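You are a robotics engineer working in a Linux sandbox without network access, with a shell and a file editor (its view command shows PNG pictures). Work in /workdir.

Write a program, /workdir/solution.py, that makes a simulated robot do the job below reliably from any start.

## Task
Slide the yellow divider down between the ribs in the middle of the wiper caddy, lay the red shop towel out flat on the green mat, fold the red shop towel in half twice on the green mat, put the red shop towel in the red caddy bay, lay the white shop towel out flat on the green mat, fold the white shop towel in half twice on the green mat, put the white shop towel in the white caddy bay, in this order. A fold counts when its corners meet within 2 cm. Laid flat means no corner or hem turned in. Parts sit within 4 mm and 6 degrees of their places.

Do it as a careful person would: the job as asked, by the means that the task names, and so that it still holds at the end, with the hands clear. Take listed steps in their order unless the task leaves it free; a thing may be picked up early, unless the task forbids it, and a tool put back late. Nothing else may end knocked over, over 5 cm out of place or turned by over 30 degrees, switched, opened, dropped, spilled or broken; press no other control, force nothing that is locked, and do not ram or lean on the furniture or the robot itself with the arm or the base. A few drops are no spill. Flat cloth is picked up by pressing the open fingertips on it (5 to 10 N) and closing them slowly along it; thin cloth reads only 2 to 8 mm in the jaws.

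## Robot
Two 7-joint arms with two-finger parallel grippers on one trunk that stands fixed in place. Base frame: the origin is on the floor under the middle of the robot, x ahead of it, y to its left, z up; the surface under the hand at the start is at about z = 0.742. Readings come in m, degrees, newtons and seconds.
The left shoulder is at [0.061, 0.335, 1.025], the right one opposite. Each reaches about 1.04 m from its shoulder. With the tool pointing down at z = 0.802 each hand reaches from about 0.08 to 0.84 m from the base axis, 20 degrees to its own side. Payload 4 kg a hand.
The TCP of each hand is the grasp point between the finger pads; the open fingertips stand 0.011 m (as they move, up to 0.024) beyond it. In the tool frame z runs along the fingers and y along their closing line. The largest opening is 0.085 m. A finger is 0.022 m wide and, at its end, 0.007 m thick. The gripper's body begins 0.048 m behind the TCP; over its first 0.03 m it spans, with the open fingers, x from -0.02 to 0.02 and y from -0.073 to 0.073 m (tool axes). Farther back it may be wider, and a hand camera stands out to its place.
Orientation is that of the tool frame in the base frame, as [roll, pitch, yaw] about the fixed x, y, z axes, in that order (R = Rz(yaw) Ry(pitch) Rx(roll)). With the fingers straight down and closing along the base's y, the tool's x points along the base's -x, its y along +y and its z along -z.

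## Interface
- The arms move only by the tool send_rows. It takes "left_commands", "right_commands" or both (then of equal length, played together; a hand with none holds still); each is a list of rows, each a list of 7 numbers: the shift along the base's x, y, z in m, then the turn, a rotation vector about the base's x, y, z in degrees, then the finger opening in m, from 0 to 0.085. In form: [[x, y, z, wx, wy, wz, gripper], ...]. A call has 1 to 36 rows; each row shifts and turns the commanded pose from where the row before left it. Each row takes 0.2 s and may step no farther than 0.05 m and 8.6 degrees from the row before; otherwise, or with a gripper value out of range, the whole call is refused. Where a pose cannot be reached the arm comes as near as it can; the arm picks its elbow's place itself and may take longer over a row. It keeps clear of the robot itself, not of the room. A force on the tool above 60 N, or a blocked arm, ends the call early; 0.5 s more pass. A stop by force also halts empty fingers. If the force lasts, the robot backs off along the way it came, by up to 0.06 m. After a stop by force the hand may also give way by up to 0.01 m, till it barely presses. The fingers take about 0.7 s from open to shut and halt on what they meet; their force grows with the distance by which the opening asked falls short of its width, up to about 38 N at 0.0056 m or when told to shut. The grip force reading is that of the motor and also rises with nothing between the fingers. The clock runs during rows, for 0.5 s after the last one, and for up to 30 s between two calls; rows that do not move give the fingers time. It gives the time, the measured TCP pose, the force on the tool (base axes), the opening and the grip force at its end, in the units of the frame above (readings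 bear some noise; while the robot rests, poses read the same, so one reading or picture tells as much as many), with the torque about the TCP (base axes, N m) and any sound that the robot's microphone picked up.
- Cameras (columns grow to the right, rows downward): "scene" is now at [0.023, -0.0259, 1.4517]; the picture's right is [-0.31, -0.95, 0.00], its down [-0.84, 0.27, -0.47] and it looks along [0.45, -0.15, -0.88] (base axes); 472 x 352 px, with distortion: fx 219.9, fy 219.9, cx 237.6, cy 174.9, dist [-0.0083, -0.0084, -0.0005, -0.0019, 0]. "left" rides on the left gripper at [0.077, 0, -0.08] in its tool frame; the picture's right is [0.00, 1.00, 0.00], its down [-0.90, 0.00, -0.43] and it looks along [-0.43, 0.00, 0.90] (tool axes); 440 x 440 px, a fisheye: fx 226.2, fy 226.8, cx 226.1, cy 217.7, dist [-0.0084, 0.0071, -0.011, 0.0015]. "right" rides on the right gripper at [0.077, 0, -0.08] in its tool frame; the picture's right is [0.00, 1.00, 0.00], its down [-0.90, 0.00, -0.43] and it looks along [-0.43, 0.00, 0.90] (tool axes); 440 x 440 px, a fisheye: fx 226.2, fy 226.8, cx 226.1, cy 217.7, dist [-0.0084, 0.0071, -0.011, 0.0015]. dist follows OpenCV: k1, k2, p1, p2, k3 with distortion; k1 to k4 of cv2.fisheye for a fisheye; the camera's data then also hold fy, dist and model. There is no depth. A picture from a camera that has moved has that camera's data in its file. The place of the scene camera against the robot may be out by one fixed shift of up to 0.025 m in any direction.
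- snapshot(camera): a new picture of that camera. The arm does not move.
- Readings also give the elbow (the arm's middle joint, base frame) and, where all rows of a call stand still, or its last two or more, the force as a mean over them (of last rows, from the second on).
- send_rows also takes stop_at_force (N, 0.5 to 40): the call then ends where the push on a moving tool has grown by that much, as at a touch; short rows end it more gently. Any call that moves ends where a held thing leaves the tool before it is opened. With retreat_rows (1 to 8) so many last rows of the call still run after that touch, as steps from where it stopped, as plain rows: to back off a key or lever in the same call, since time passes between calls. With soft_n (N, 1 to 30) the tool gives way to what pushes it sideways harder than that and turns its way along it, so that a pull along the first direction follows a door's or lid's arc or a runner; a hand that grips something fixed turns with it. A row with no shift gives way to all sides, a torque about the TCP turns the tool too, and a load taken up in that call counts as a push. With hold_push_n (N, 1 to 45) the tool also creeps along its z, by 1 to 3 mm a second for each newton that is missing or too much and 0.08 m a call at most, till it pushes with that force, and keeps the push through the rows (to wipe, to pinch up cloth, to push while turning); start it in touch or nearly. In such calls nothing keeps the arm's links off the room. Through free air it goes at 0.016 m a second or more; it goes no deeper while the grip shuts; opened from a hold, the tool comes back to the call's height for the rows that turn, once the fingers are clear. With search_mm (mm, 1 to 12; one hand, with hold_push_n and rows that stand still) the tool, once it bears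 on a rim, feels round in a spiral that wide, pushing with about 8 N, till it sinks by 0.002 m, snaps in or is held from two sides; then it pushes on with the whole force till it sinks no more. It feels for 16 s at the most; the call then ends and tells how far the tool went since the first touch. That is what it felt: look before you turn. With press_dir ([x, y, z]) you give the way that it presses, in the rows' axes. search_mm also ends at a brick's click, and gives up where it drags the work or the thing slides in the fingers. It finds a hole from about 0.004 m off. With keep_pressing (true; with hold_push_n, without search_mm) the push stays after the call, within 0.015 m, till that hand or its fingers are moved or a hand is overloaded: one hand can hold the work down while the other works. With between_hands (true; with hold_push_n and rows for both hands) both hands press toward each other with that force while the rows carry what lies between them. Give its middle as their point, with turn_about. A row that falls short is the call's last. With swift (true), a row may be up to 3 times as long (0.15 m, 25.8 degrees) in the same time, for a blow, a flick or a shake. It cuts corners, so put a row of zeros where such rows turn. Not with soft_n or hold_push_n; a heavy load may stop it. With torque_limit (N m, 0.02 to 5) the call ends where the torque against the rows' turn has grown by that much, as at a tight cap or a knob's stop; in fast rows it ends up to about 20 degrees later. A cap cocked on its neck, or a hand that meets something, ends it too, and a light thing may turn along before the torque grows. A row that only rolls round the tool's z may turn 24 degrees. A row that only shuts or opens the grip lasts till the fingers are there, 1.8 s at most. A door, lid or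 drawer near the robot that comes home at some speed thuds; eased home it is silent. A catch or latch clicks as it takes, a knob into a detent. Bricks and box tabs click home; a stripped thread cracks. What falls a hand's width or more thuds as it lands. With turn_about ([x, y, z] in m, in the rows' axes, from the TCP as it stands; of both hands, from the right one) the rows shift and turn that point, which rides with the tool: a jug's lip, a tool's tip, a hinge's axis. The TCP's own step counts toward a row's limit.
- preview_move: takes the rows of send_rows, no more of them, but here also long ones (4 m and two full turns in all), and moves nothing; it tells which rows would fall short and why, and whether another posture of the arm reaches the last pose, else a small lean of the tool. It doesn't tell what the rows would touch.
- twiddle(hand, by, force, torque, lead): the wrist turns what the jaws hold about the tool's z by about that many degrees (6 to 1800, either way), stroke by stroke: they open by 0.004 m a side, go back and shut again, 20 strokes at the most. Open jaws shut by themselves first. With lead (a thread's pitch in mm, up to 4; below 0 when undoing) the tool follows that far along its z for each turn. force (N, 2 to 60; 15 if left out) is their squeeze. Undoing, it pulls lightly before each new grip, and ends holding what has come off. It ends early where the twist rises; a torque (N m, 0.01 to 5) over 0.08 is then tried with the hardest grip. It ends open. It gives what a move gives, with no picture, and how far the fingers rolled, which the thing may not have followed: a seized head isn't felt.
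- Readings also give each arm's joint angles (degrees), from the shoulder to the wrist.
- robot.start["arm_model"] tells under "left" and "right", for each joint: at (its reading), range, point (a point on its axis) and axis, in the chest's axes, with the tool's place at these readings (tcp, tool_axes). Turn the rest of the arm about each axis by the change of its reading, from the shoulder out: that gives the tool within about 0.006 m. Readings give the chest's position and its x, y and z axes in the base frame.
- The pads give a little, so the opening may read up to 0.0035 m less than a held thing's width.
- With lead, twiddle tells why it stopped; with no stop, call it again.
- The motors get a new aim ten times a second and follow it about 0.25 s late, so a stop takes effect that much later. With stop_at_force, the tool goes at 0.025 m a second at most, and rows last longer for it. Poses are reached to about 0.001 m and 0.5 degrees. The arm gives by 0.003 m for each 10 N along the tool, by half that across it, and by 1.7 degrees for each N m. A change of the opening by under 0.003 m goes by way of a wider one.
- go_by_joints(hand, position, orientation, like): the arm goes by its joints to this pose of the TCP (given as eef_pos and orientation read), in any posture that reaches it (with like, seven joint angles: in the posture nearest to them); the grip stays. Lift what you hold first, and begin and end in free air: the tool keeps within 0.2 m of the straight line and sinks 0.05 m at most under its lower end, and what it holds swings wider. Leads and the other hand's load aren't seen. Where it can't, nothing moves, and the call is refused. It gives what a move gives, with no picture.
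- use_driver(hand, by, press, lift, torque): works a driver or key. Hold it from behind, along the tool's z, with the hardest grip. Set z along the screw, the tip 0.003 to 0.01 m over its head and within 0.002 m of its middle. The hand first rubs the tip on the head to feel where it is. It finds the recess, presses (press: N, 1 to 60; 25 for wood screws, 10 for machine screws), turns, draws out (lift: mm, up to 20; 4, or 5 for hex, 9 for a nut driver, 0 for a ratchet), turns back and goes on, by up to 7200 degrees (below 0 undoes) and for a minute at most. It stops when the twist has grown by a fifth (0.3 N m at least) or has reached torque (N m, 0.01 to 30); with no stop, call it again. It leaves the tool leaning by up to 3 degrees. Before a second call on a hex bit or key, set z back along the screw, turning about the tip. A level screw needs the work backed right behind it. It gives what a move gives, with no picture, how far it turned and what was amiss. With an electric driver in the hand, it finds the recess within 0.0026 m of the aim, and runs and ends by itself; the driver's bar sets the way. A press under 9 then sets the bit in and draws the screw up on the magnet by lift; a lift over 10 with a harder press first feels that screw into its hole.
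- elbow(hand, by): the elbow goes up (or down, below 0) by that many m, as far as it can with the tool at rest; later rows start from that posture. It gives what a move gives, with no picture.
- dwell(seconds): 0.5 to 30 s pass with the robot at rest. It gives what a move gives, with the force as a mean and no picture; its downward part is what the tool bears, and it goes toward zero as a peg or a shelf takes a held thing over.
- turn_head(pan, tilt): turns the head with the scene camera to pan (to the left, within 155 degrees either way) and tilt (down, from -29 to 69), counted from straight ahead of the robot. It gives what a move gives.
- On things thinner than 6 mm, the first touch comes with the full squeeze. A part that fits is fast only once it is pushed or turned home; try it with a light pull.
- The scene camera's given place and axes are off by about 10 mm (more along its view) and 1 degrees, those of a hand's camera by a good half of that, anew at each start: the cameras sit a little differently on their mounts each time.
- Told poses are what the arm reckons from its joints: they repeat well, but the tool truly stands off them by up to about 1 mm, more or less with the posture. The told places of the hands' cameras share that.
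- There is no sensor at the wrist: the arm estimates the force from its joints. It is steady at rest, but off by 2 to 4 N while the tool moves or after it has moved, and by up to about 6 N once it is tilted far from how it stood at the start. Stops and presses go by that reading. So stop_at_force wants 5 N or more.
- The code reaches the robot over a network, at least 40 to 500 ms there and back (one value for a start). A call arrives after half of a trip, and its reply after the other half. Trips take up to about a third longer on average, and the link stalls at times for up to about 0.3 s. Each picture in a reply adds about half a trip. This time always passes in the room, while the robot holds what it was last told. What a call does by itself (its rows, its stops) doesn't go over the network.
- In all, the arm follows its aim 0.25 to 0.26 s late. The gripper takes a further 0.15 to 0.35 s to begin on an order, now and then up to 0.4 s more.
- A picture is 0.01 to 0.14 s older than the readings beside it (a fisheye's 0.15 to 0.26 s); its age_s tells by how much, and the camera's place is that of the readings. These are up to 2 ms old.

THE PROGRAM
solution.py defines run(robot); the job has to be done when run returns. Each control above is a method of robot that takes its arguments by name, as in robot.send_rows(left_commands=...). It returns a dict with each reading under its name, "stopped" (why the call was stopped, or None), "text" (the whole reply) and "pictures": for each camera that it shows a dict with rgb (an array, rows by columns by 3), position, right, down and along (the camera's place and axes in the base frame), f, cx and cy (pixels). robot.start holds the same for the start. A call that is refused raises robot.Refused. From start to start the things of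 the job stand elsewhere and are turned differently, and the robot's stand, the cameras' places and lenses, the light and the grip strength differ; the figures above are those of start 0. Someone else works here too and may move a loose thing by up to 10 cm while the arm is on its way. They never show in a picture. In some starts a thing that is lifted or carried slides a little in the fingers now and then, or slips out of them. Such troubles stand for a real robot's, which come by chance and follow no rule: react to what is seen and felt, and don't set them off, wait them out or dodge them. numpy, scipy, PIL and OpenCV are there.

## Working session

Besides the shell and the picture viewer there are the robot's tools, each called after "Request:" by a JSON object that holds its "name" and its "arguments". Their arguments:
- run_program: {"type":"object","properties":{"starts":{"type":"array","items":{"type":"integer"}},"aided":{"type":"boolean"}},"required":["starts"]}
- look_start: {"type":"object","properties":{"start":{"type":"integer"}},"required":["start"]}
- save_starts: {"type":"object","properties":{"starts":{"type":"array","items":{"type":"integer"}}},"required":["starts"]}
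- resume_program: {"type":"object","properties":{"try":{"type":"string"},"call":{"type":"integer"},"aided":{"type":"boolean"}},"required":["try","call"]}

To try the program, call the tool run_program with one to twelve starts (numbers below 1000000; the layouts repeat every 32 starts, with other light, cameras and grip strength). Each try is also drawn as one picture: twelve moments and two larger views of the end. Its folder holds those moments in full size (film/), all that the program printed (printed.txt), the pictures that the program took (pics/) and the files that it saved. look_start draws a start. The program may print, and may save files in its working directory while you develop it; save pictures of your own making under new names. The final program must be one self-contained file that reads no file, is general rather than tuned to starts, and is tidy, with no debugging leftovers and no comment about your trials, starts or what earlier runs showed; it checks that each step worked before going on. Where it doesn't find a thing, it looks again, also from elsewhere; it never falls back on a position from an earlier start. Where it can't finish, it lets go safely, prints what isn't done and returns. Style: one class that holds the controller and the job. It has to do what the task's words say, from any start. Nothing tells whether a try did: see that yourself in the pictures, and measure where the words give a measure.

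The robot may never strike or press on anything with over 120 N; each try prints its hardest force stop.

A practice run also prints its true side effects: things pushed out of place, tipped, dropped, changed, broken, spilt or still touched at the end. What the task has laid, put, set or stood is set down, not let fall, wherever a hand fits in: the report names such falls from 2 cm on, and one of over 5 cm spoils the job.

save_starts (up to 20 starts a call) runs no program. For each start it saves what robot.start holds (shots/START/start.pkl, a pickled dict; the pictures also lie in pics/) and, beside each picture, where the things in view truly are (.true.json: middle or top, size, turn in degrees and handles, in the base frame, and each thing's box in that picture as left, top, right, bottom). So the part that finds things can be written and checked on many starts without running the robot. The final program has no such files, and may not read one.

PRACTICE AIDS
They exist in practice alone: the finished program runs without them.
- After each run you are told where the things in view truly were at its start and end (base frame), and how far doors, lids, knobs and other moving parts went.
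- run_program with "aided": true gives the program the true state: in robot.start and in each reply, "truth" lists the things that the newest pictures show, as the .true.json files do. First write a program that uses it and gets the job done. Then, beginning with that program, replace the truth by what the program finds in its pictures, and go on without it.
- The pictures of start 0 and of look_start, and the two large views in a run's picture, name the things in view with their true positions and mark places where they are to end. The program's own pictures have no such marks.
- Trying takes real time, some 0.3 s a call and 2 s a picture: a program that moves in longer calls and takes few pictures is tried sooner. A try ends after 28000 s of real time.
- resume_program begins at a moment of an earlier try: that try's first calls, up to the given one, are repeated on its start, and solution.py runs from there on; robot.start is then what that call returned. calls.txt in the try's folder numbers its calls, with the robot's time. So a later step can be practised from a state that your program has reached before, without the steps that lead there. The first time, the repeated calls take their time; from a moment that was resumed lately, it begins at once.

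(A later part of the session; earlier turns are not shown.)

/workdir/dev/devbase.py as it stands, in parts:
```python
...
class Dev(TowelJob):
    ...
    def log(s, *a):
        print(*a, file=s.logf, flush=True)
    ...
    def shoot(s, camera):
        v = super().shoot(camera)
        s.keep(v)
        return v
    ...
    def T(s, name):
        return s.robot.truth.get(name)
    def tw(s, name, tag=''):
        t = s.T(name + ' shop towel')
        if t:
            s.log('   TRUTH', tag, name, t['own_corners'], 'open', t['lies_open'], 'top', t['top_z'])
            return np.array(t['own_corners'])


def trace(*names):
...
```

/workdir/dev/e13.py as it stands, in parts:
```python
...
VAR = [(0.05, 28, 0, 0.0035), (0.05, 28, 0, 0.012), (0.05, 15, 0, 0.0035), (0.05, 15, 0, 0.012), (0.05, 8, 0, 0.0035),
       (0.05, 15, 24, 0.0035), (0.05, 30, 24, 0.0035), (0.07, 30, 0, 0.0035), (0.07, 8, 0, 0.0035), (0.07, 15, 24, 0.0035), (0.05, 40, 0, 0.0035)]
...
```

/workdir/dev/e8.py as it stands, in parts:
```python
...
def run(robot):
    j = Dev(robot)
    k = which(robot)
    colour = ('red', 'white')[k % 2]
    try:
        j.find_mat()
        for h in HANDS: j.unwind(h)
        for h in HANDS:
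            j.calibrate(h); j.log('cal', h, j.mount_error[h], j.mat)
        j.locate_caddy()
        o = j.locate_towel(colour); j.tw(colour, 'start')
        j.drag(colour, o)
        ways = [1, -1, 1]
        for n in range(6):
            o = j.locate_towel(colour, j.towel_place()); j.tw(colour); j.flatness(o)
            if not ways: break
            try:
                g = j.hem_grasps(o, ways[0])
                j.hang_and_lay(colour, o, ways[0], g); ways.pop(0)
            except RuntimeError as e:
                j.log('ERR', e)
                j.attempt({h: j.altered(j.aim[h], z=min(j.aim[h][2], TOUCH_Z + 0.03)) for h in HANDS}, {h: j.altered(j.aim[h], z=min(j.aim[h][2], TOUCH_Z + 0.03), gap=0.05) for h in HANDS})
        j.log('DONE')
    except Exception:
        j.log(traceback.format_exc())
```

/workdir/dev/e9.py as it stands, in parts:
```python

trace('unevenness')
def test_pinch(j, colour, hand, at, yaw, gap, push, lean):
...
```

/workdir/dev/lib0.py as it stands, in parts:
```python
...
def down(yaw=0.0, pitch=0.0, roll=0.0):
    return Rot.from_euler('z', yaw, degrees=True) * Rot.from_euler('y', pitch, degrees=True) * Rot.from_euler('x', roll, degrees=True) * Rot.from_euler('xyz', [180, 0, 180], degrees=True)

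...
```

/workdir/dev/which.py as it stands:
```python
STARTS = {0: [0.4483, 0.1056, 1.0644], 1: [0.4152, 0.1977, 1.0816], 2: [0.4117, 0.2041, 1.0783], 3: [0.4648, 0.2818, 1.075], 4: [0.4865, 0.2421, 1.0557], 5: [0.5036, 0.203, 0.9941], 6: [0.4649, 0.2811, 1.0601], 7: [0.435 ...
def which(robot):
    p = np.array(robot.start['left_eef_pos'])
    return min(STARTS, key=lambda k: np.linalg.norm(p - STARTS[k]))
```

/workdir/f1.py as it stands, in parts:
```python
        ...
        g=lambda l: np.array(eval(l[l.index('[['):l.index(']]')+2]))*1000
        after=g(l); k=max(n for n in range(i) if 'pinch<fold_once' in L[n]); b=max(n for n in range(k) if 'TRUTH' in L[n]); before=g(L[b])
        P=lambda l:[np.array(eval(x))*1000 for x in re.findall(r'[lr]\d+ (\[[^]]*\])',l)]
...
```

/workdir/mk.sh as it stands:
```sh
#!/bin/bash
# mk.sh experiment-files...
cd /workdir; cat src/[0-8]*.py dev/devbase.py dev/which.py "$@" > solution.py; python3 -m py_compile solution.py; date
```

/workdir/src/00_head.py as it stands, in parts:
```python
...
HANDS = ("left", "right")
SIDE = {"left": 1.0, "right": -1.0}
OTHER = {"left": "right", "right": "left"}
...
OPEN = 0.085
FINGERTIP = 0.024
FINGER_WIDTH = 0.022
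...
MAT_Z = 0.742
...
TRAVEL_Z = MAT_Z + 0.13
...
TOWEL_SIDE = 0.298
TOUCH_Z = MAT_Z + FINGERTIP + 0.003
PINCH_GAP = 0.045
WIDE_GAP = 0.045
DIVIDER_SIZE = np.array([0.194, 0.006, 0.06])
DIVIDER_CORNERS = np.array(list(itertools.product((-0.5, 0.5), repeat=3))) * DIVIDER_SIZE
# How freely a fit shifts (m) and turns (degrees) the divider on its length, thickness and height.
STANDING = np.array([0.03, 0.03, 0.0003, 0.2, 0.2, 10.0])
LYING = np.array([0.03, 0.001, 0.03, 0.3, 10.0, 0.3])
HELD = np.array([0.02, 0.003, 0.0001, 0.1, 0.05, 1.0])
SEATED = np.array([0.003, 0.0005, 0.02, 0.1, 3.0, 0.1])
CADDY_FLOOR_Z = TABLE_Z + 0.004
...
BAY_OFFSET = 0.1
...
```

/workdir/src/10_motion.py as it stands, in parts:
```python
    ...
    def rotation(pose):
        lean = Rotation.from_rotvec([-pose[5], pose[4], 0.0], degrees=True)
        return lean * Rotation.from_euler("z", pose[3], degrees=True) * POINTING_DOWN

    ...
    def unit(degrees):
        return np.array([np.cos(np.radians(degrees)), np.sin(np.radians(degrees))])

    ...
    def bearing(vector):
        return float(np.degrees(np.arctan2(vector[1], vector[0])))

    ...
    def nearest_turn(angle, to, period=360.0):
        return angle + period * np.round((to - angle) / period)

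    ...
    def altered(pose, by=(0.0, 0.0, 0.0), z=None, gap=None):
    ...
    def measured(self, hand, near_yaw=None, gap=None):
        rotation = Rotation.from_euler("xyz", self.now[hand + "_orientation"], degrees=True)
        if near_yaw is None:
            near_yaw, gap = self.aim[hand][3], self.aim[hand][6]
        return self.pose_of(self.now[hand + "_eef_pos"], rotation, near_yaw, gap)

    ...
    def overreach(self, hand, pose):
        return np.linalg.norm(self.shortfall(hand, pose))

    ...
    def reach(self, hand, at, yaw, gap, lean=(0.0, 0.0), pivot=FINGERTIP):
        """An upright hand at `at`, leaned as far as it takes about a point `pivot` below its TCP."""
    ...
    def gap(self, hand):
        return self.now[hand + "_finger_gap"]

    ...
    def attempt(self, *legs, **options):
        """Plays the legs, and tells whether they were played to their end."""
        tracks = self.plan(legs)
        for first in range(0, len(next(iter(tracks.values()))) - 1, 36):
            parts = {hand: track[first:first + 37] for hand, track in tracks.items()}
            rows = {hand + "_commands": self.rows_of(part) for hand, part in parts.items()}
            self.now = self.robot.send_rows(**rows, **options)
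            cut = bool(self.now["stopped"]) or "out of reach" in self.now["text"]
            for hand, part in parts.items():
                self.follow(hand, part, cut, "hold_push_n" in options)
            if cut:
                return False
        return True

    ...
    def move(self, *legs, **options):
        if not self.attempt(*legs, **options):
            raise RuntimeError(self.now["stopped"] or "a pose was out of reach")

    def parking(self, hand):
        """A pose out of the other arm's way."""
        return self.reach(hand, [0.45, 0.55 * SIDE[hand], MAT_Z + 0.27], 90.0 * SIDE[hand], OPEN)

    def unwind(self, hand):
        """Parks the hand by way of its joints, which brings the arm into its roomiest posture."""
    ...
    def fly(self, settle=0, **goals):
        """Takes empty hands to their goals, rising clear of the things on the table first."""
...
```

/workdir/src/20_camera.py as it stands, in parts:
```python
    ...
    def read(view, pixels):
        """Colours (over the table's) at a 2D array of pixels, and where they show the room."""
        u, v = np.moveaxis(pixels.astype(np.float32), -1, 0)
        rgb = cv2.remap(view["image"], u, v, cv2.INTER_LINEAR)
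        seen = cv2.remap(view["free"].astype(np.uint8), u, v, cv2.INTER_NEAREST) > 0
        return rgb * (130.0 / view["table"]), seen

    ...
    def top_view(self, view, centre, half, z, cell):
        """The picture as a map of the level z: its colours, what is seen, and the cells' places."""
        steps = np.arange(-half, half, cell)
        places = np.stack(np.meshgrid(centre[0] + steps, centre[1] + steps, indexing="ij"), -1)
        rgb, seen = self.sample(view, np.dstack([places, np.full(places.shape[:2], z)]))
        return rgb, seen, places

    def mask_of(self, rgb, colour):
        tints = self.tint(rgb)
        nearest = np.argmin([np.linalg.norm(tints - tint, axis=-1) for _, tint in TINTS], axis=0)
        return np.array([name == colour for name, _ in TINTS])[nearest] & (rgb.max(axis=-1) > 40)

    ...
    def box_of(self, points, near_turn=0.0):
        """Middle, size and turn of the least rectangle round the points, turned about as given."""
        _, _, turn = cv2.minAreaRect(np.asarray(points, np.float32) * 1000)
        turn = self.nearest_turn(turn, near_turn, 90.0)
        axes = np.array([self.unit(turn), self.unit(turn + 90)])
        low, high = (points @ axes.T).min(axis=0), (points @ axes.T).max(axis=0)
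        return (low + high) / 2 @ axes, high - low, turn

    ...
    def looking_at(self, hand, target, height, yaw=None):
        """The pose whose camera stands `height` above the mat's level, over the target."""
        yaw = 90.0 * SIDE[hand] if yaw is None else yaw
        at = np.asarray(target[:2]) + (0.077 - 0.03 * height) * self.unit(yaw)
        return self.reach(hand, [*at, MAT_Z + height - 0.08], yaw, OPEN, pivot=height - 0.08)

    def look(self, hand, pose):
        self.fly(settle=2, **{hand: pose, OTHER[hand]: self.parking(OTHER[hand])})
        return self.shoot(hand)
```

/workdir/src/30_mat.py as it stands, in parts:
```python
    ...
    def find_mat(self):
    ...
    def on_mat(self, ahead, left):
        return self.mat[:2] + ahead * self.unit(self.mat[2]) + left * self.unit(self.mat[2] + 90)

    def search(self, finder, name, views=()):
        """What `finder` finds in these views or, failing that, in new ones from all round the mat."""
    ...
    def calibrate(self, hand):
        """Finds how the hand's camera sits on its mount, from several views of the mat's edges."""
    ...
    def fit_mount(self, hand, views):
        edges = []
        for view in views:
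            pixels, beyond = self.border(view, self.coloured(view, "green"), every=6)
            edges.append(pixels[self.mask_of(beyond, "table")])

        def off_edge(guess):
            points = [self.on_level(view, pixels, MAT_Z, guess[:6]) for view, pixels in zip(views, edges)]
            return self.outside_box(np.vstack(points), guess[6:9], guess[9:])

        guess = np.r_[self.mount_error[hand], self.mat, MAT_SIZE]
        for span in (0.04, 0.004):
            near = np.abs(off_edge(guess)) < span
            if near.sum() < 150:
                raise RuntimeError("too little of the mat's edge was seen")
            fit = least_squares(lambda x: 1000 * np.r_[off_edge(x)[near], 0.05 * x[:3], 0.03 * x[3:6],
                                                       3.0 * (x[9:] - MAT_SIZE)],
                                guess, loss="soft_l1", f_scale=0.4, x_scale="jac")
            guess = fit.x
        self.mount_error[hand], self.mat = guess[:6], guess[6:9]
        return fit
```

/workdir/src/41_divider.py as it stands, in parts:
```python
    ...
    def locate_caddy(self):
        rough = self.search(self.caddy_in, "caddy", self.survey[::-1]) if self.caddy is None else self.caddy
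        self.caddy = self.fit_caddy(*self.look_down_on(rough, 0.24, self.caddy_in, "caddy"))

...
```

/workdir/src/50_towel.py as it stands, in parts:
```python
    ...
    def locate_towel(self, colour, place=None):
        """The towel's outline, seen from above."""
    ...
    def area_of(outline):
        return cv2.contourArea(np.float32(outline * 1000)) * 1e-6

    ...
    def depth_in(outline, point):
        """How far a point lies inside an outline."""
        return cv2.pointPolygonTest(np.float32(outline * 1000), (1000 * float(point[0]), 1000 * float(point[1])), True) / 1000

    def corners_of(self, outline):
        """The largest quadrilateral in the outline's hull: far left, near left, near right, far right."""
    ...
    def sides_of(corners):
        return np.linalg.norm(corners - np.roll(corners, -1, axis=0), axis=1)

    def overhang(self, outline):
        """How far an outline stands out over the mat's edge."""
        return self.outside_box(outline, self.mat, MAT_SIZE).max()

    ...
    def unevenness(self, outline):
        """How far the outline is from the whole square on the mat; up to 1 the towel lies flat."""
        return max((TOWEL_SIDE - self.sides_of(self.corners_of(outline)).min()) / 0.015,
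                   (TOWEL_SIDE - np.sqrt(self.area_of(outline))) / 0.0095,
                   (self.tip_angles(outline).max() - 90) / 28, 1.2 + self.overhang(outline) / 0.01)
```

```bash
cd /workdir && cp -r src src_v1 && python3 - <<'E'
import re
p='src/00_head.py'; s=open(p).read()
s=s.replace("PINCH_GAP = 0.045\nWIDE_GAP = 0.045\n","PINCH_GAP = 0.045\nTAIL = 0.022\nRETREAT = 0.018\nSTROKE_TILT = 4.0\nFOLD_PUSH = 14.0\nSTACK_PUSH = 25.0\nSTACK_GAP = 0.06\nSTACK_SHIFT = 0.0\n")
open(p,'w').write(s)
p='src/30_mat.py'; s=open(p).read()
s=s.replace("guess[:6], guess[6:9]\n        return fit\n","guess[:6], guess[6:9]\n")
open(p,'w').write(s)
E
cat > src/60_spread.py <<'E'

    # ------------------------------------------------------------------ pinching cloth

    def bite(self, outline, corner, outward, inward, tail):
        """Where the jaws' middle goes at a corner, with up to `tail` of cloth beyond the outer
        finger. The jaws close along `outward`, and `inward` leads from the corner along that hem."""
        offsets = np.arange(0.05, -0.15, -0.002)
        for aside in np.arange(0.009, 0.06, 0.003):
            on = np.array([self.depth_in(outline, corner + aside * inward + k * outward) > 0 for k in offsets])
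            hem = int(np.argmax(on))
            spare = 0.002 * np.argmin(np.r_[on[hem:], False]) - PINCH_GAP - 0.006
            if spare >= 0.005:
                return corner + (aside + 0.004) * inward + (offsets[hem] - min(tail, spare) - PINCH_GAP / 2) * outward
        return corner + 0.025 * (inward - outward)

    def touching(self, hand, at, yaws, gap=PINCH_GAP, liked=0.0, tilt=(0.0, 0.0)):
        """The pose that sets both fingertips down at `at`. To reach it the hand may lean, but only
        about the jaws' closing line, since both fingers have to bear on the cloth."""
        poses = []
        for lean, yaw in itertools.product(sorted(range(-24, 46, 3), key=lambda lean: abs(lean - liked)), yaws):
            pose = np.r_[at, MAT_Z + 0.003, yaw, lean * self.unit(yaw) + tilt, gap]
            pose[:3] -= self.rotation(pose).apply([0.0, 0.0, FINGERTIP])
            edge = np.clip(lean / 10, -1, 1) * FINGER_WIDTH / 2 * np.cos(np.radians(lean))
            pose[:3] += np.r_[-0.6 * edge * self.unit(yaw), FINGER_WIDTH / 2 * abs(np.sin(np.radians(lean)))]
            poses.append(pose)
        return min(poses, key=lambda pose: max(self.overreach(hand, pose), 0.003))

    def still_there(self, hand, colour, outline):
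        """Whether the hand's camera sees the towel where its outline was."""
        rgb, seen, places = self.top_view(self.shoot(hand), self.aim[hand], 0.09, MAT_Z + 0.006, 0.004)
        depth = np.apply_along_axis(lambda point: self.depth_in(outline, point), 2, places)
        bare = (self.mask_of(rgb, "table") | self.mask_of(rgb, "green"))[seen & (depth > 0.008)]
        cloth = self.mask_of(rgb, colour)[seen & (depth < -0.015) & (depth > -0.03)]
        return bare.sum() <= 0.1 * bare.size and cloth.sum() <= 0.35 * cloth.size

    def pinch(self, colour, outline, grasps, push=8.0):
        """Presses the open fingertips of one or both hands on the cloth and draws them together."""
        goals = {hand: self.altered(grasps[hand], by=[0.0, 0.0, 0.06]) if hand in grasps else self.parking(hand)
                 for hand in HANDS}
        self.fly(settle=1, **goals)
        if not self.still_there(next(iter(grasps)), colour, outline):
            raise RuntimeError(f"the {colour} towel was not where it had been seen")
        self.move({**{hand: self.altered(pose, by=[0.0, 0.0, 0.012]) for hand, pose in grasps.items()}, "step": 0.02},
                  {**grasps, "step": 0.006})
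        self.squeeze(grasps, push)
        if min(map(self.gap, grasps)) < 0.001:
            raise RuntimeError(f"a pinch on the {colour} towel caught nothing")

    def squeeze(self, grasps, push):
        """Shuts the jaws slowly while they press on the cloth, then eases off and grips firmly."""
        narrow = {hand: self.altered(pose, by=[0.0, 0.0, -0.002], gap=0.004) for hand, pose in grasps.items()}
        shut = {hand: self.altered(pose, gap=0.0) for hand, pose in narrow.items()}
        steps = int((max(pose[6] for pose in grasps.values()) - 0.004) / 0.0035)
        self.attempt({**grasps, "rows": 5}, {**narrow, "rows": steps, "ramp": True}, {**narrow, "rows": 2},
                     {**shut, "rows": 2}, hold_push_n=push)
        eased = {hand: self.altered(self.aim[hand], z=self.measured(hand)[2], gap=0.0) for hand in grasps}
        for _ in range(2):
            weak = [hand for hand in grasps if self.now[hand + "_grasp_force"] < 13]
            if weak:
                self.attempt({hand: self.altered(eased[hand], gap=self.gap(hand) + 0.0032) for hand in weak},
                             {**{hand: eased[hand] for hand in weak}, "rows": 3})
        for hand in grasps:
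            self.aim[hand][6] = 0.0

    def raised(self, hands, height, gap=None):
        return {hand: self.altered(self.aim[hand], by=[0.0, 0.0, height], gap=gap) for hand in hands}

    def carry(self, *legs):
        """Moves with cloth in the jaws, and checks that it is still there."""
        hands = [hand for hand in HANDS if any(hand in leg for leg in legs)]
        if not self.attempt(*legs) or min(map(self.gap, hands)) < 0.0008:
            raise RuntimeError(self.now["stopped"] or "the cloth could not be carried there")

    def let_go(self, *legs, **options):
        """Plays legs in which the jaws give up the cloth, also past a stop for that very reason."""
        for leg in legs:
            if not self.attempt(leg, **options) and "left the tool" in (self.now["stopped"] or ""):
                self.attempt(leg, **options)

    # ------------------------------------------------------------------ spreading with one hand

    def towel_place(self):
        """Where on the mat a flat towel is best in reach of both hands."""
        return self.on_mat(np.clip((0.533 - self.mat[0]) / 3, -0.015, 0.015), np.clip(-self.mat[1] / 5, 0.0, 0.028))

    def tip_grasp(self, hand, outline, tip, outward, inward):
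        outward = self.unit(self.bearing(outward))
        across = self.unit(self.nearest_turn(self.bearing(outward) + 90, self.bearing(inward), 180))
        yaws = [self.nearest_turn(self.bearing(outward) + 90, turn * SIDE[hand], 180) for turn in (80, 160)]
        return self.touching(hand, self.bite(outline, tip, outward, across, 0.006), yaws)

    def drag(self, colour, outline):
        """Draws the towel onto the mat by its leading corner, which pulls the hems there straight."""
        middle = outline.mean(axis=0)
        hand = "left" if middle[1] > self.mat[1] - 0.03 else "right"
        lead = -SIDE[hand] * self.unit(self.mat[2] + 90)
        way = 1 if (middle - self.mat[:2]) @ self.unit(self.mat[2]) < 0.08 else -1
        ahead = way * self.unit(self.mat[2])
        corner = max(self.corners_of(outline), key=lambda point: point @ (ahead + lead))
        outward = self.unit(self.bearing(corner - middle)) + 0.7 * lead
        self.pinch(colour, outline, {hand: self.tip_grasp(hand, outline, corner, outward, -ahead)})
        self.carry({**self.raised([hand], 0.05), "step": 0.025})
        end = self.towel_place() + (0.09 - 0.015 * way) * ahead + 0.115 * lead
        entry = end - 0.235 * lead + np.clip((self.aim[hand][:2] - end) @ ahead, -0.2, 0.0) * ahead
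        self.trail(hand, entry, 0.09, end)

    def shake_out(self, colour, outline, shunned):
        """Lifts the bunched towel by a tip till it hangs free, and trails it over the mat."""
        middle, choices = outline.mean(axis=0), []
        for hand, tip in itertools.product(HANDS, self.corners_of(outline)):
            grasp = self.tip_grasp(hand, outline, tip, tip - middle, self.mat[:2] - tip)
            score = np.linalg.norm(tip - middle) + (tip - middle) @ [-0.1, 0.1] + 0.02 * SIDE[hand]
            score -= 20 * self.overreach(hand, grasp) + max(self.overhang(tip[None]), 0.0)
            score -= 0.1 * sum(np.linalg.norm(tip - place) < 0.03 for place in shunned)
            choices.append((score, hand, grasp, tip))
        _, hand, grasp, tip = max(choices, key=lambda choice: choice[0])
        shunned.append(tip)
        self.pinch(colour, outline, {hand: grasp})
        self.carry({**self.raised([hand], 0.15), "step": 0.03})
        self.hang_and_trail(hand)

    def hang_and_trail(self, hand):
        start, end = (0.26, -0.16) if hand == "left" else (-0.18, 0.21)
        left = self.unit(self.mat[2] + 90)
        self.trail(hand, self.towel_place() + start * left, 0.39, self.towel_place() + end * left)

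    def trail(self, hand, entry, height, end):
        """Takes what the hand holds from over `entry` down to `end`, and lets it go there."""
        path = [[*entry, TOUCH_Z + height], [*(0.77 * end + 0.23 * entry), TOUCH_Z + 0.05], [*end, TOUCH_Z + 0.006]]
        self.attempt(*({hand: self.reach(hand, point, self.aim[hand][3], 0.0), "step": 0.035} for point in path))
        if self.aim[hand][2] > TOUCH_Z + 0.03:
            self.attempt({hand: self.reach(hand, path[-1], self.aim[hand][3], 0.0), "step": 0.035})
        self.let_go({**self.raised([hand], 0.0, PINCH_GAP), "rows": 3})

    # ------------------------------------------------------------------ spreading with both hands

    @staticmethod
    def splay(spacing):
        """How far both hands lean apart at this spacing, so that their cameras stay clear."""
        return np.clip((0.235 - spacing) / 0.0034, 0.0, 24.0)

    def pair_places(self, ahead, spacing):
        middle = self.towel_place() + ahead * self.unit(self.mat[2])
        return {hand: middle + SIDE[hand] * spacing / 2 * self.unit(self.mat[2] + 90) for hand in HANDS}

    def pair_at(self, ahead, height, spacing, gap=0.0):
        """Both hands side by side, `ahead` of the middle of the towel's place and this high over it."""
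        yaws = {hand: self.mat[2] + 90 * SIDE[hand] for hand in HANDS}
        return {hand: self.reach(hand, [*at, TOUCH_Z + height], yaws[hand], gap, self.splay(spacing) * self.unit(yaws[hand]))
                for hand, at in self.pair_places(ahead, spacing).items()}

    def spacing_of(self, poses):
        """The distance between the fingertips of both hands in these poses."""
        left, right = (poses[hand][:3] + self.rotation(poses[hand]).apply([0.0, 0.0, FINGERTIP]) for hand in HANDS)
        return np.linalg.norm((left - right)[:2])

    def hem_grasps(self, outline, ends, way):
        """The pinches at the left and right ends of a far hem (way 1) or a near one (way -1)."""
        along = self.bearing(ends[0] - ends[1])
        places = [self.bite(outline, end, way * self.unit(along - 90), -SIDE[hand] * self.unit(along), TAIL)
                  for hand, end in zip(HANDS, ends)]
        splay = self.splay(np.linalg.norm(places[0] - places[1]))
        return {hand: self.touching(hand, at, [along - 90 + 90 * SIDE[hand]], liked=splay)
                for hand, at in zip(HANDS, places)}

    def choose_hem(self, outline, liked, shunned):
        """The way, the grasps and the middle of the edge that both hands can best take, or None."""
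        choices = []
        for pair in itertools.combinations(self.corners_of(outline), 2):
            ends = np.array(sorted(pair, key=lambda point: -point[1]))
            along, length = self.bearing(ends[0] - ends[1]), np.linalg.norm(ends[0] - ends[1])
            if abs(along - 90) > 55 or length < 0.19 or self.overhang(ends) > 0.06:
                continue
            beyond = (outline - ends[0]) @ self.unit(along - 90)
            way = 1 if beyond.max() < -beyond.min() else -1
            grasps = self.hem_grasps(outline, ends, way)
            tried = sum(np.linalg.norm(ends.mean(axis=0) - place) < 0.03 for place in shunned)
            if tried < 2 and self.spacing_of(grasps) > 0.16 and max(self.overreach(hand, grasps[hand]) for hand in HANDS) < 0.004:
                cost = abs(along - 90) / 45 + (way != liked) + abs(length - TOWEL_SIDE) / 0.05 + 0.5 * tried
                choices.append((cost + (way * beyond).max() / 0.05, way, grasps, ends.mean(axis=0)))
        return min(choices, key=lambda choice: choice[0])[1:] if choices else None

    def hang_and_lay(self, colour, outline, way, grasps):
        """Lifts the towel by two corners till it hangs free, draws it taut and lays it down."""
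        spacing = self.spacing_of(grasps) - 0.012
        widest = TOWEL_SIDE - 0.023 if self.area_of(outline) > 0.8 * TOWEL_SIDE ** 2 else 0.36
        self.pinch(colour, outline, grasps)
        self.carry({**self.raised(HANDS, 0.03), "step": 0.015},
                   self.pair_at(0.0, 0.2, spacing), self.pair_at(-0.19 * way, 0.29, spacing), {"rows": 2})
        if spacing < widest:
            self.attempt({**self.pair_at(-0.19 * way, 0.29, widest), "step": 0.003}, stop_at_force=7)
        spacing = self.spacing_of(self.aim) - 0.005
        self.carry({**self.pair_at(-0.19 * way, 0.25, spacing), "step": 0.02},
                   {**self.pair_at(0.0, 0.06, spacing), "step": 0.03},
                   {**self.pair_at((0.05 - TAIL + RETREAT) * way, TAIL + 0.012, spacing), "step": 0.015})
        self.stroke_out(way, spacing)

    def stroke_out(self, way, spacing):
        """Sets the pinched hem down a little backward, so that its edge turns outward. Then the
        outer fingers bear on that edge and draw the pleat out of it."""
        def pressing(ahead, gap, wider=0.0):
            return {hand: self.touching(hand, at, [self.mat[2] + 90 * SIDE[hand]], gap, self.splay(spacing),
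                                        way * STROKE_TILT * self.unit(self.mat[2]))
                    for hand, at in self.pair_places((ahead - TAIL) * way, spacing + wider).items()}

        self.carry({**pressing(0.05, 0.0), "step": 0.008})
        self.attempt({**pressing(0.05, 0.0), "rows": 3}, {**pressing(0.075, 0.05), "rows": 7, "ramp": True},
                     {**pressing(0.125, 0.05, 0.006), "step": 0.007}, hold_push_n=6)
        self.let_go({**self.raised(HANDS, 0.03, 0.05), "step": 0.015})

    def give_up_cloth(self):
        """Lays down on the mat whatever cloth the hands hold, and opens them."""
        holding = [hand for hand in HANDS if self.aim[hand][6] == 0.0 and self.gap(hand) > 0.0008]
        raised = [hand for hand in holding if self.aim[hand][2] > TOUCH_Z + 0.05]
        if len(raised) == 1:
            hand, other = raised[0], OTHER[raised[0]]
            self.attempt({other: self.altered(self.aim[other], z=max(self.aim[other][2], TRAVEL_Z), gap=OPEN)})
            self.attempt({other: self.parking(other)})
            self.hang_and_trail(hand)
        elif raised:
            self.attempt({**self.pair_at(0.08, 0.01, self.spacing_of(self.aim)), "step": 0.03})
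        self.let_go({**{hand: self.altered(self.aim[hand], gap=max(self.aim[hand][6], PINCH_GAP))
                        for hand in HANDS}, "rows": 3})

    def spread(self, colour, place=None, way=1):
        """Lays the towel out flat on the mat and gives its outline."""
        shunned, best, idle = [], 0.0, 0
        for turn in range(24):
            outline = self.locate_towel(colour, place)
            if self.unevenness(outline) < 1.0 + 0.05 * max(turn - 8, 0):
                return outline
            openness = self.area_of(outline) / TOWEL_SIDE ** 2
            idle = 0 if openness > min(best + 0.03, 0.75) else idle + 1
            best = max(best, openness)
            hem = self.choose_hem(outline, way, shunned) if idle < 4 else None
            try:
                if hem is not None:
                    shunned.append(hem[2])
                    self.hang_and_lay(colour, outline, *hem[:2])
                elif self.overhang(outline.mean(axis=0)[None]) > 0.0:
                    self.drag(colour, outline)
                else:
                    best = 0.0
                    self.shake_out(colour, outline, shunned)
                place, way, shunned = self.towel_place(), 1 if hem is None else -hem[0], []
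            except RuntimeError as trouble:
                print(f"Spreading the {colour} towel again: {trouble}")
                self.give_up_cloth()
                place = outline.mean(axis=0)
        raise RuntimeError(f"the {colour} towel could not be laid flat")
E
cat > src/70_fold.py <<'E'

    # ------------------------------------------------------------------ folding

    def fold_once(self, colour, outline):
        """Lifts the flat towel by its middle line, so that the halves hang together, and lays it down."""
        corners = self.corners_of(outline)
        ends = (corners[0] + corners[1]) / 2, (corners[3] + corners[2]) / 2
        along = self.bearing(ends[0] - ends[1])
        grasps = {}
        for hand, end in zip(HANDS, ends):
            at = end + (self.depth_in(outline, end) - 0.014) * SIDE[hand] * self.unit(along)
            grasps[hand] = self.touching(hand, at, [along - 90 + 90 * SIDE[hand]])
        spacing = self.spacing_of(grasps)
        self.pinch(colour, outline, grasps, FOLD_PUSH)
        self.carry({**self.raised(HANDS, 0.08), "step": 0.02},
                   {**self.pair_at(-0.11, 0.155, spacing), "step": 0.02}, {"rows": 3},
                   {**self.pair_at(-0.1, 0.13, spacing), "step": 0.02},
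                   {**self.pair_at(0.02, 0.03, spacing), "step": 0.02},
                   {**self.pair_at(0.04, 0.004, spacing), "step": 0.01})
        self.let_go({**self.pair_at(0.04, 0.006, spacing, 0.02), "rows": 3, "ramp": True},
                    {**self.pair_at(0.08, 0.008, spacing, 0.02), "step": 0.01},
                    {**self.pair_at(0.08, 0.05, spacing, 0.02), "step": 0.02})

    def fold_again(self, colour, outline):
        """Lifts the halved towel by its middle with one hand, and lays it down as a quarter."""
        corners = self.corners_of(outline)
        yaw = self.bearing(corners[1] - corners[2]) - 90
        hem = (corners[1] + corners[2]) / 2
        at = hem + ((corners.mean(axis=0) - hem) @ self.unit(yaw) - STACK_SHIFT) * self.unit(yaw)
        self.pinch(colour, outline, {"right": self.touching("right", at, [yaw], STACK_GAP)}, STACK_PUSH)
        self.carry({**self.raised(["right"], 0.08), "step": 0.02})
        self.lay_stack(self.on_mat(-0.02, -0.06), self.mat[2], 0.15, 0.05)

    def lay_stack(self, end, yaw, drop, sweep):
        """Lays down the folded towel that hangs `drop` from the right hand, trailing it rightward
        till the hand is at `end`, and brushes the pinched fold out of the jaws."""
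        def pose(left, height, gap=0.0):
            return {"right": self.reach("right", [*(end + left * self.unit(yaw + 90)), TOUCH_Z + height], yaw, gap)}

        self.carry({**pose(drop - 0.01, max(drop + 0.01, self.aim["right"][2] - TOUCH_Z)), "step": 0.025}, {"rows": 3},
                   {**pose(drop - 0.02, drop - 0.03), "step": 0.02}, {**pose(0.02, 0.03), "step": 0.02},
                   {**pose(0.0, 0.006), "step": 0.01})
        self.let_go({**pose(0.0, 0.008, 0.024), "rows": 3, "ramp": True}, {**pose(-sweep, 0.01, 0.024), "step": 0.01},
                    {**pose(-sweep, 0.07, 0.024), "step": 0.02})

    # ------------------------------------------------------------------ stowing

    def stow(self, colour, outline):
        """Takes the folded towel by its last fold and lays it into its bay."""
        corners = self.corners_of(outline)
        middle, size, yaw = self.box_of(outline)
        at = middle - (size[1] / 2 - 0.008 - PINCH_GAP / 2) * self.unit(yaw + 90)
        self.pinch(colour, outline, {"right": self.touching("right", at, [yaw])}, STACK_PUSH)
        yaw = self.nearest_turn(self.caddy[2], 0.0, 90)
        bay = self.caddy[:2] + BAY_OFFSET * (1 if colour == "red" else -1) * self.unit(self.caddy[2])
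        self.carry({"right": self.altered(self.aim["right"], by=[0.0, 0.04, 0.07]), "step": 0.02},
                   {"right": self.altered(self.aim["right"], by=[0.0, 0.07, 0.2]), "step": 0.025})
        self.lay_stack(bay - 0.035 * self.unit(yaw + 90), yaw, 0.12, 0.025)
E
cat > dev/e14.py <<'E'


import random
trace('unevenness')
G = globals()
def vary(j, **choices):
    picked = {k: random.choice(v) for k, v in choices.items()}
    G.update(picked); j.log('   VAR', picked)
def wrap(name, **choices):
    base = getattr(TowelJob, name)
    def f(s, *a, **k):
        if choices: vary(s, **choices)
        s.log('   DO', name, *[x for x in a if isinstance(x, int)])
        if s.robot.t > LIMIT: raise TimeoutError
        return base(s, *a, **k)
    setattr(Dev, name, f)
def spans(j, colour, o, tag):
    c = np.array(j.T(colour + ' shop towel')['own_corners'])
    d = sorted(1000 * np.linalg.norm(a - b) for a, b in itertools.combinations(c, 2))
    j.log('   FOLD', tag, np.round(d[:2] if tag == 1 else d), 'sides', (1000 * j.sides_of(j.corners_of(o))).round(), 'box', (1000 * j.box_of(o)[1]).round(), 'area %.3f' % (j.area_of(o) / TOWEL_SIDE ** 2))
    return d
LIMIT = 420
wrap('hang_and_lay', TAIL=[0.015, 0.024], RETREAT=[0.01, 0.022], STROKE_TILT=[1.5, 5.0])
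wrap('fold_once', FOLD_PUSH=[9, 16])
wrap('fold_again', STACK_PUSH=[20, 30], STACK_GAP=[0.05, 0.07], STACK_SHIFT=[0.0, 0.015])
wrap('drag'); wrap('shake_out'); wrap('stow')
def run(robot):
    j = Dev(robot)
    k = which(robot)
    colours = ['red', 'white'][::1 if k % 2 == 0 else -1]
    try:
        j.find_mat()
        for h in HANDS: j.unwind(h)
        for h in HANDS: j.calibrate(h)
        j.locate_caddy()
        for colour in colours:
            place, way = None, 1
            while True:
                o = j.spread(colour, place, way)
                place, way = j.towel_place(), -1
                try:
                    j.fold_once(colour, o)
                    o = j.locate_towel(colour, place)
                    if spans(j, colour, o, 1)[1] > 30: continue
                    j.fold_again(colour, o)
                    o = j.locate_towel(colour, place)
                    if spans(j, colour, o, 2)[-1] > 30: continue
                    j.stow(colour, o)
                    j.look('right', j.looking_at('right', j.caddy, 0.28)); j.tw(colour, 'stowed'); spans(j, colour, o, 3)
                    break
                except RuntimeError as e:
                    j.log('   TROUBLE', e); j.give_up_cloth()
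        j.log('DONE')
    except Exception:
        j.log(traceback.format_exc())
    j.fly(**{h: j.parking(h) for h in HANDS})
E
cat > sm.sh <<'E'
#!/bin/bash
# sm.sh run [starts] : one line per start
r=$1; shift; ss="$@"; [ -z "$ss" ] && ss=$(ls -d runs/${r}_start* | sed 's/.*start//' | sort -n)
for s in $ss; do echo -n "== $s "; python3 - runs/${r}_start$s/log.txt <<'P'
import re,sys
out='';n=0
for l in open(sys.argv[1]):
    m=re.match(r'\[(\d+)\]',l)
    if m: n=m.group(1)
    if 'TRUTH seen' in l: out+=' |'+n+' '+re.search(r'open ([\d.]+)',l).group(1).lstrip('0')
    elif 'unevenness' in l:
        u=float(l.split('=')[-1])
        if u<4: out+=' u%.1f'%u
    elif ' DO ' in l: out+=' '+{'hang_and_lay':'H','drag':'D','shake_out':'K','fold_once':'F1','fold_again':'F2','stow':'S'}.get(l.split()[1],l.split()[1])+''.join(l.split()[2:]).replace('-1','-').replace('1','+')
    elif 'FOLD' in l: out+=' '+re.sub(r'\s+',' ',l.split('FOLD')[1].split('sides')[0].replace('.','')).strip()[2:]
    elif 'TROUBLE' in l or 'Error' in l or 'DONE' in l: out+=' <'+l.strip()[:70]+'>'
    if '!!' in l and 'changed by as much' not in l: out+=' !'+n+('lost' if 'left the tool' in l else 'reach' if 'out of reach' in l else '')
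print(out)
P
done
E
./mk.sh dev/e14.py
```

```text
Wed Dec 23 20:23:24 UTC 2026
```

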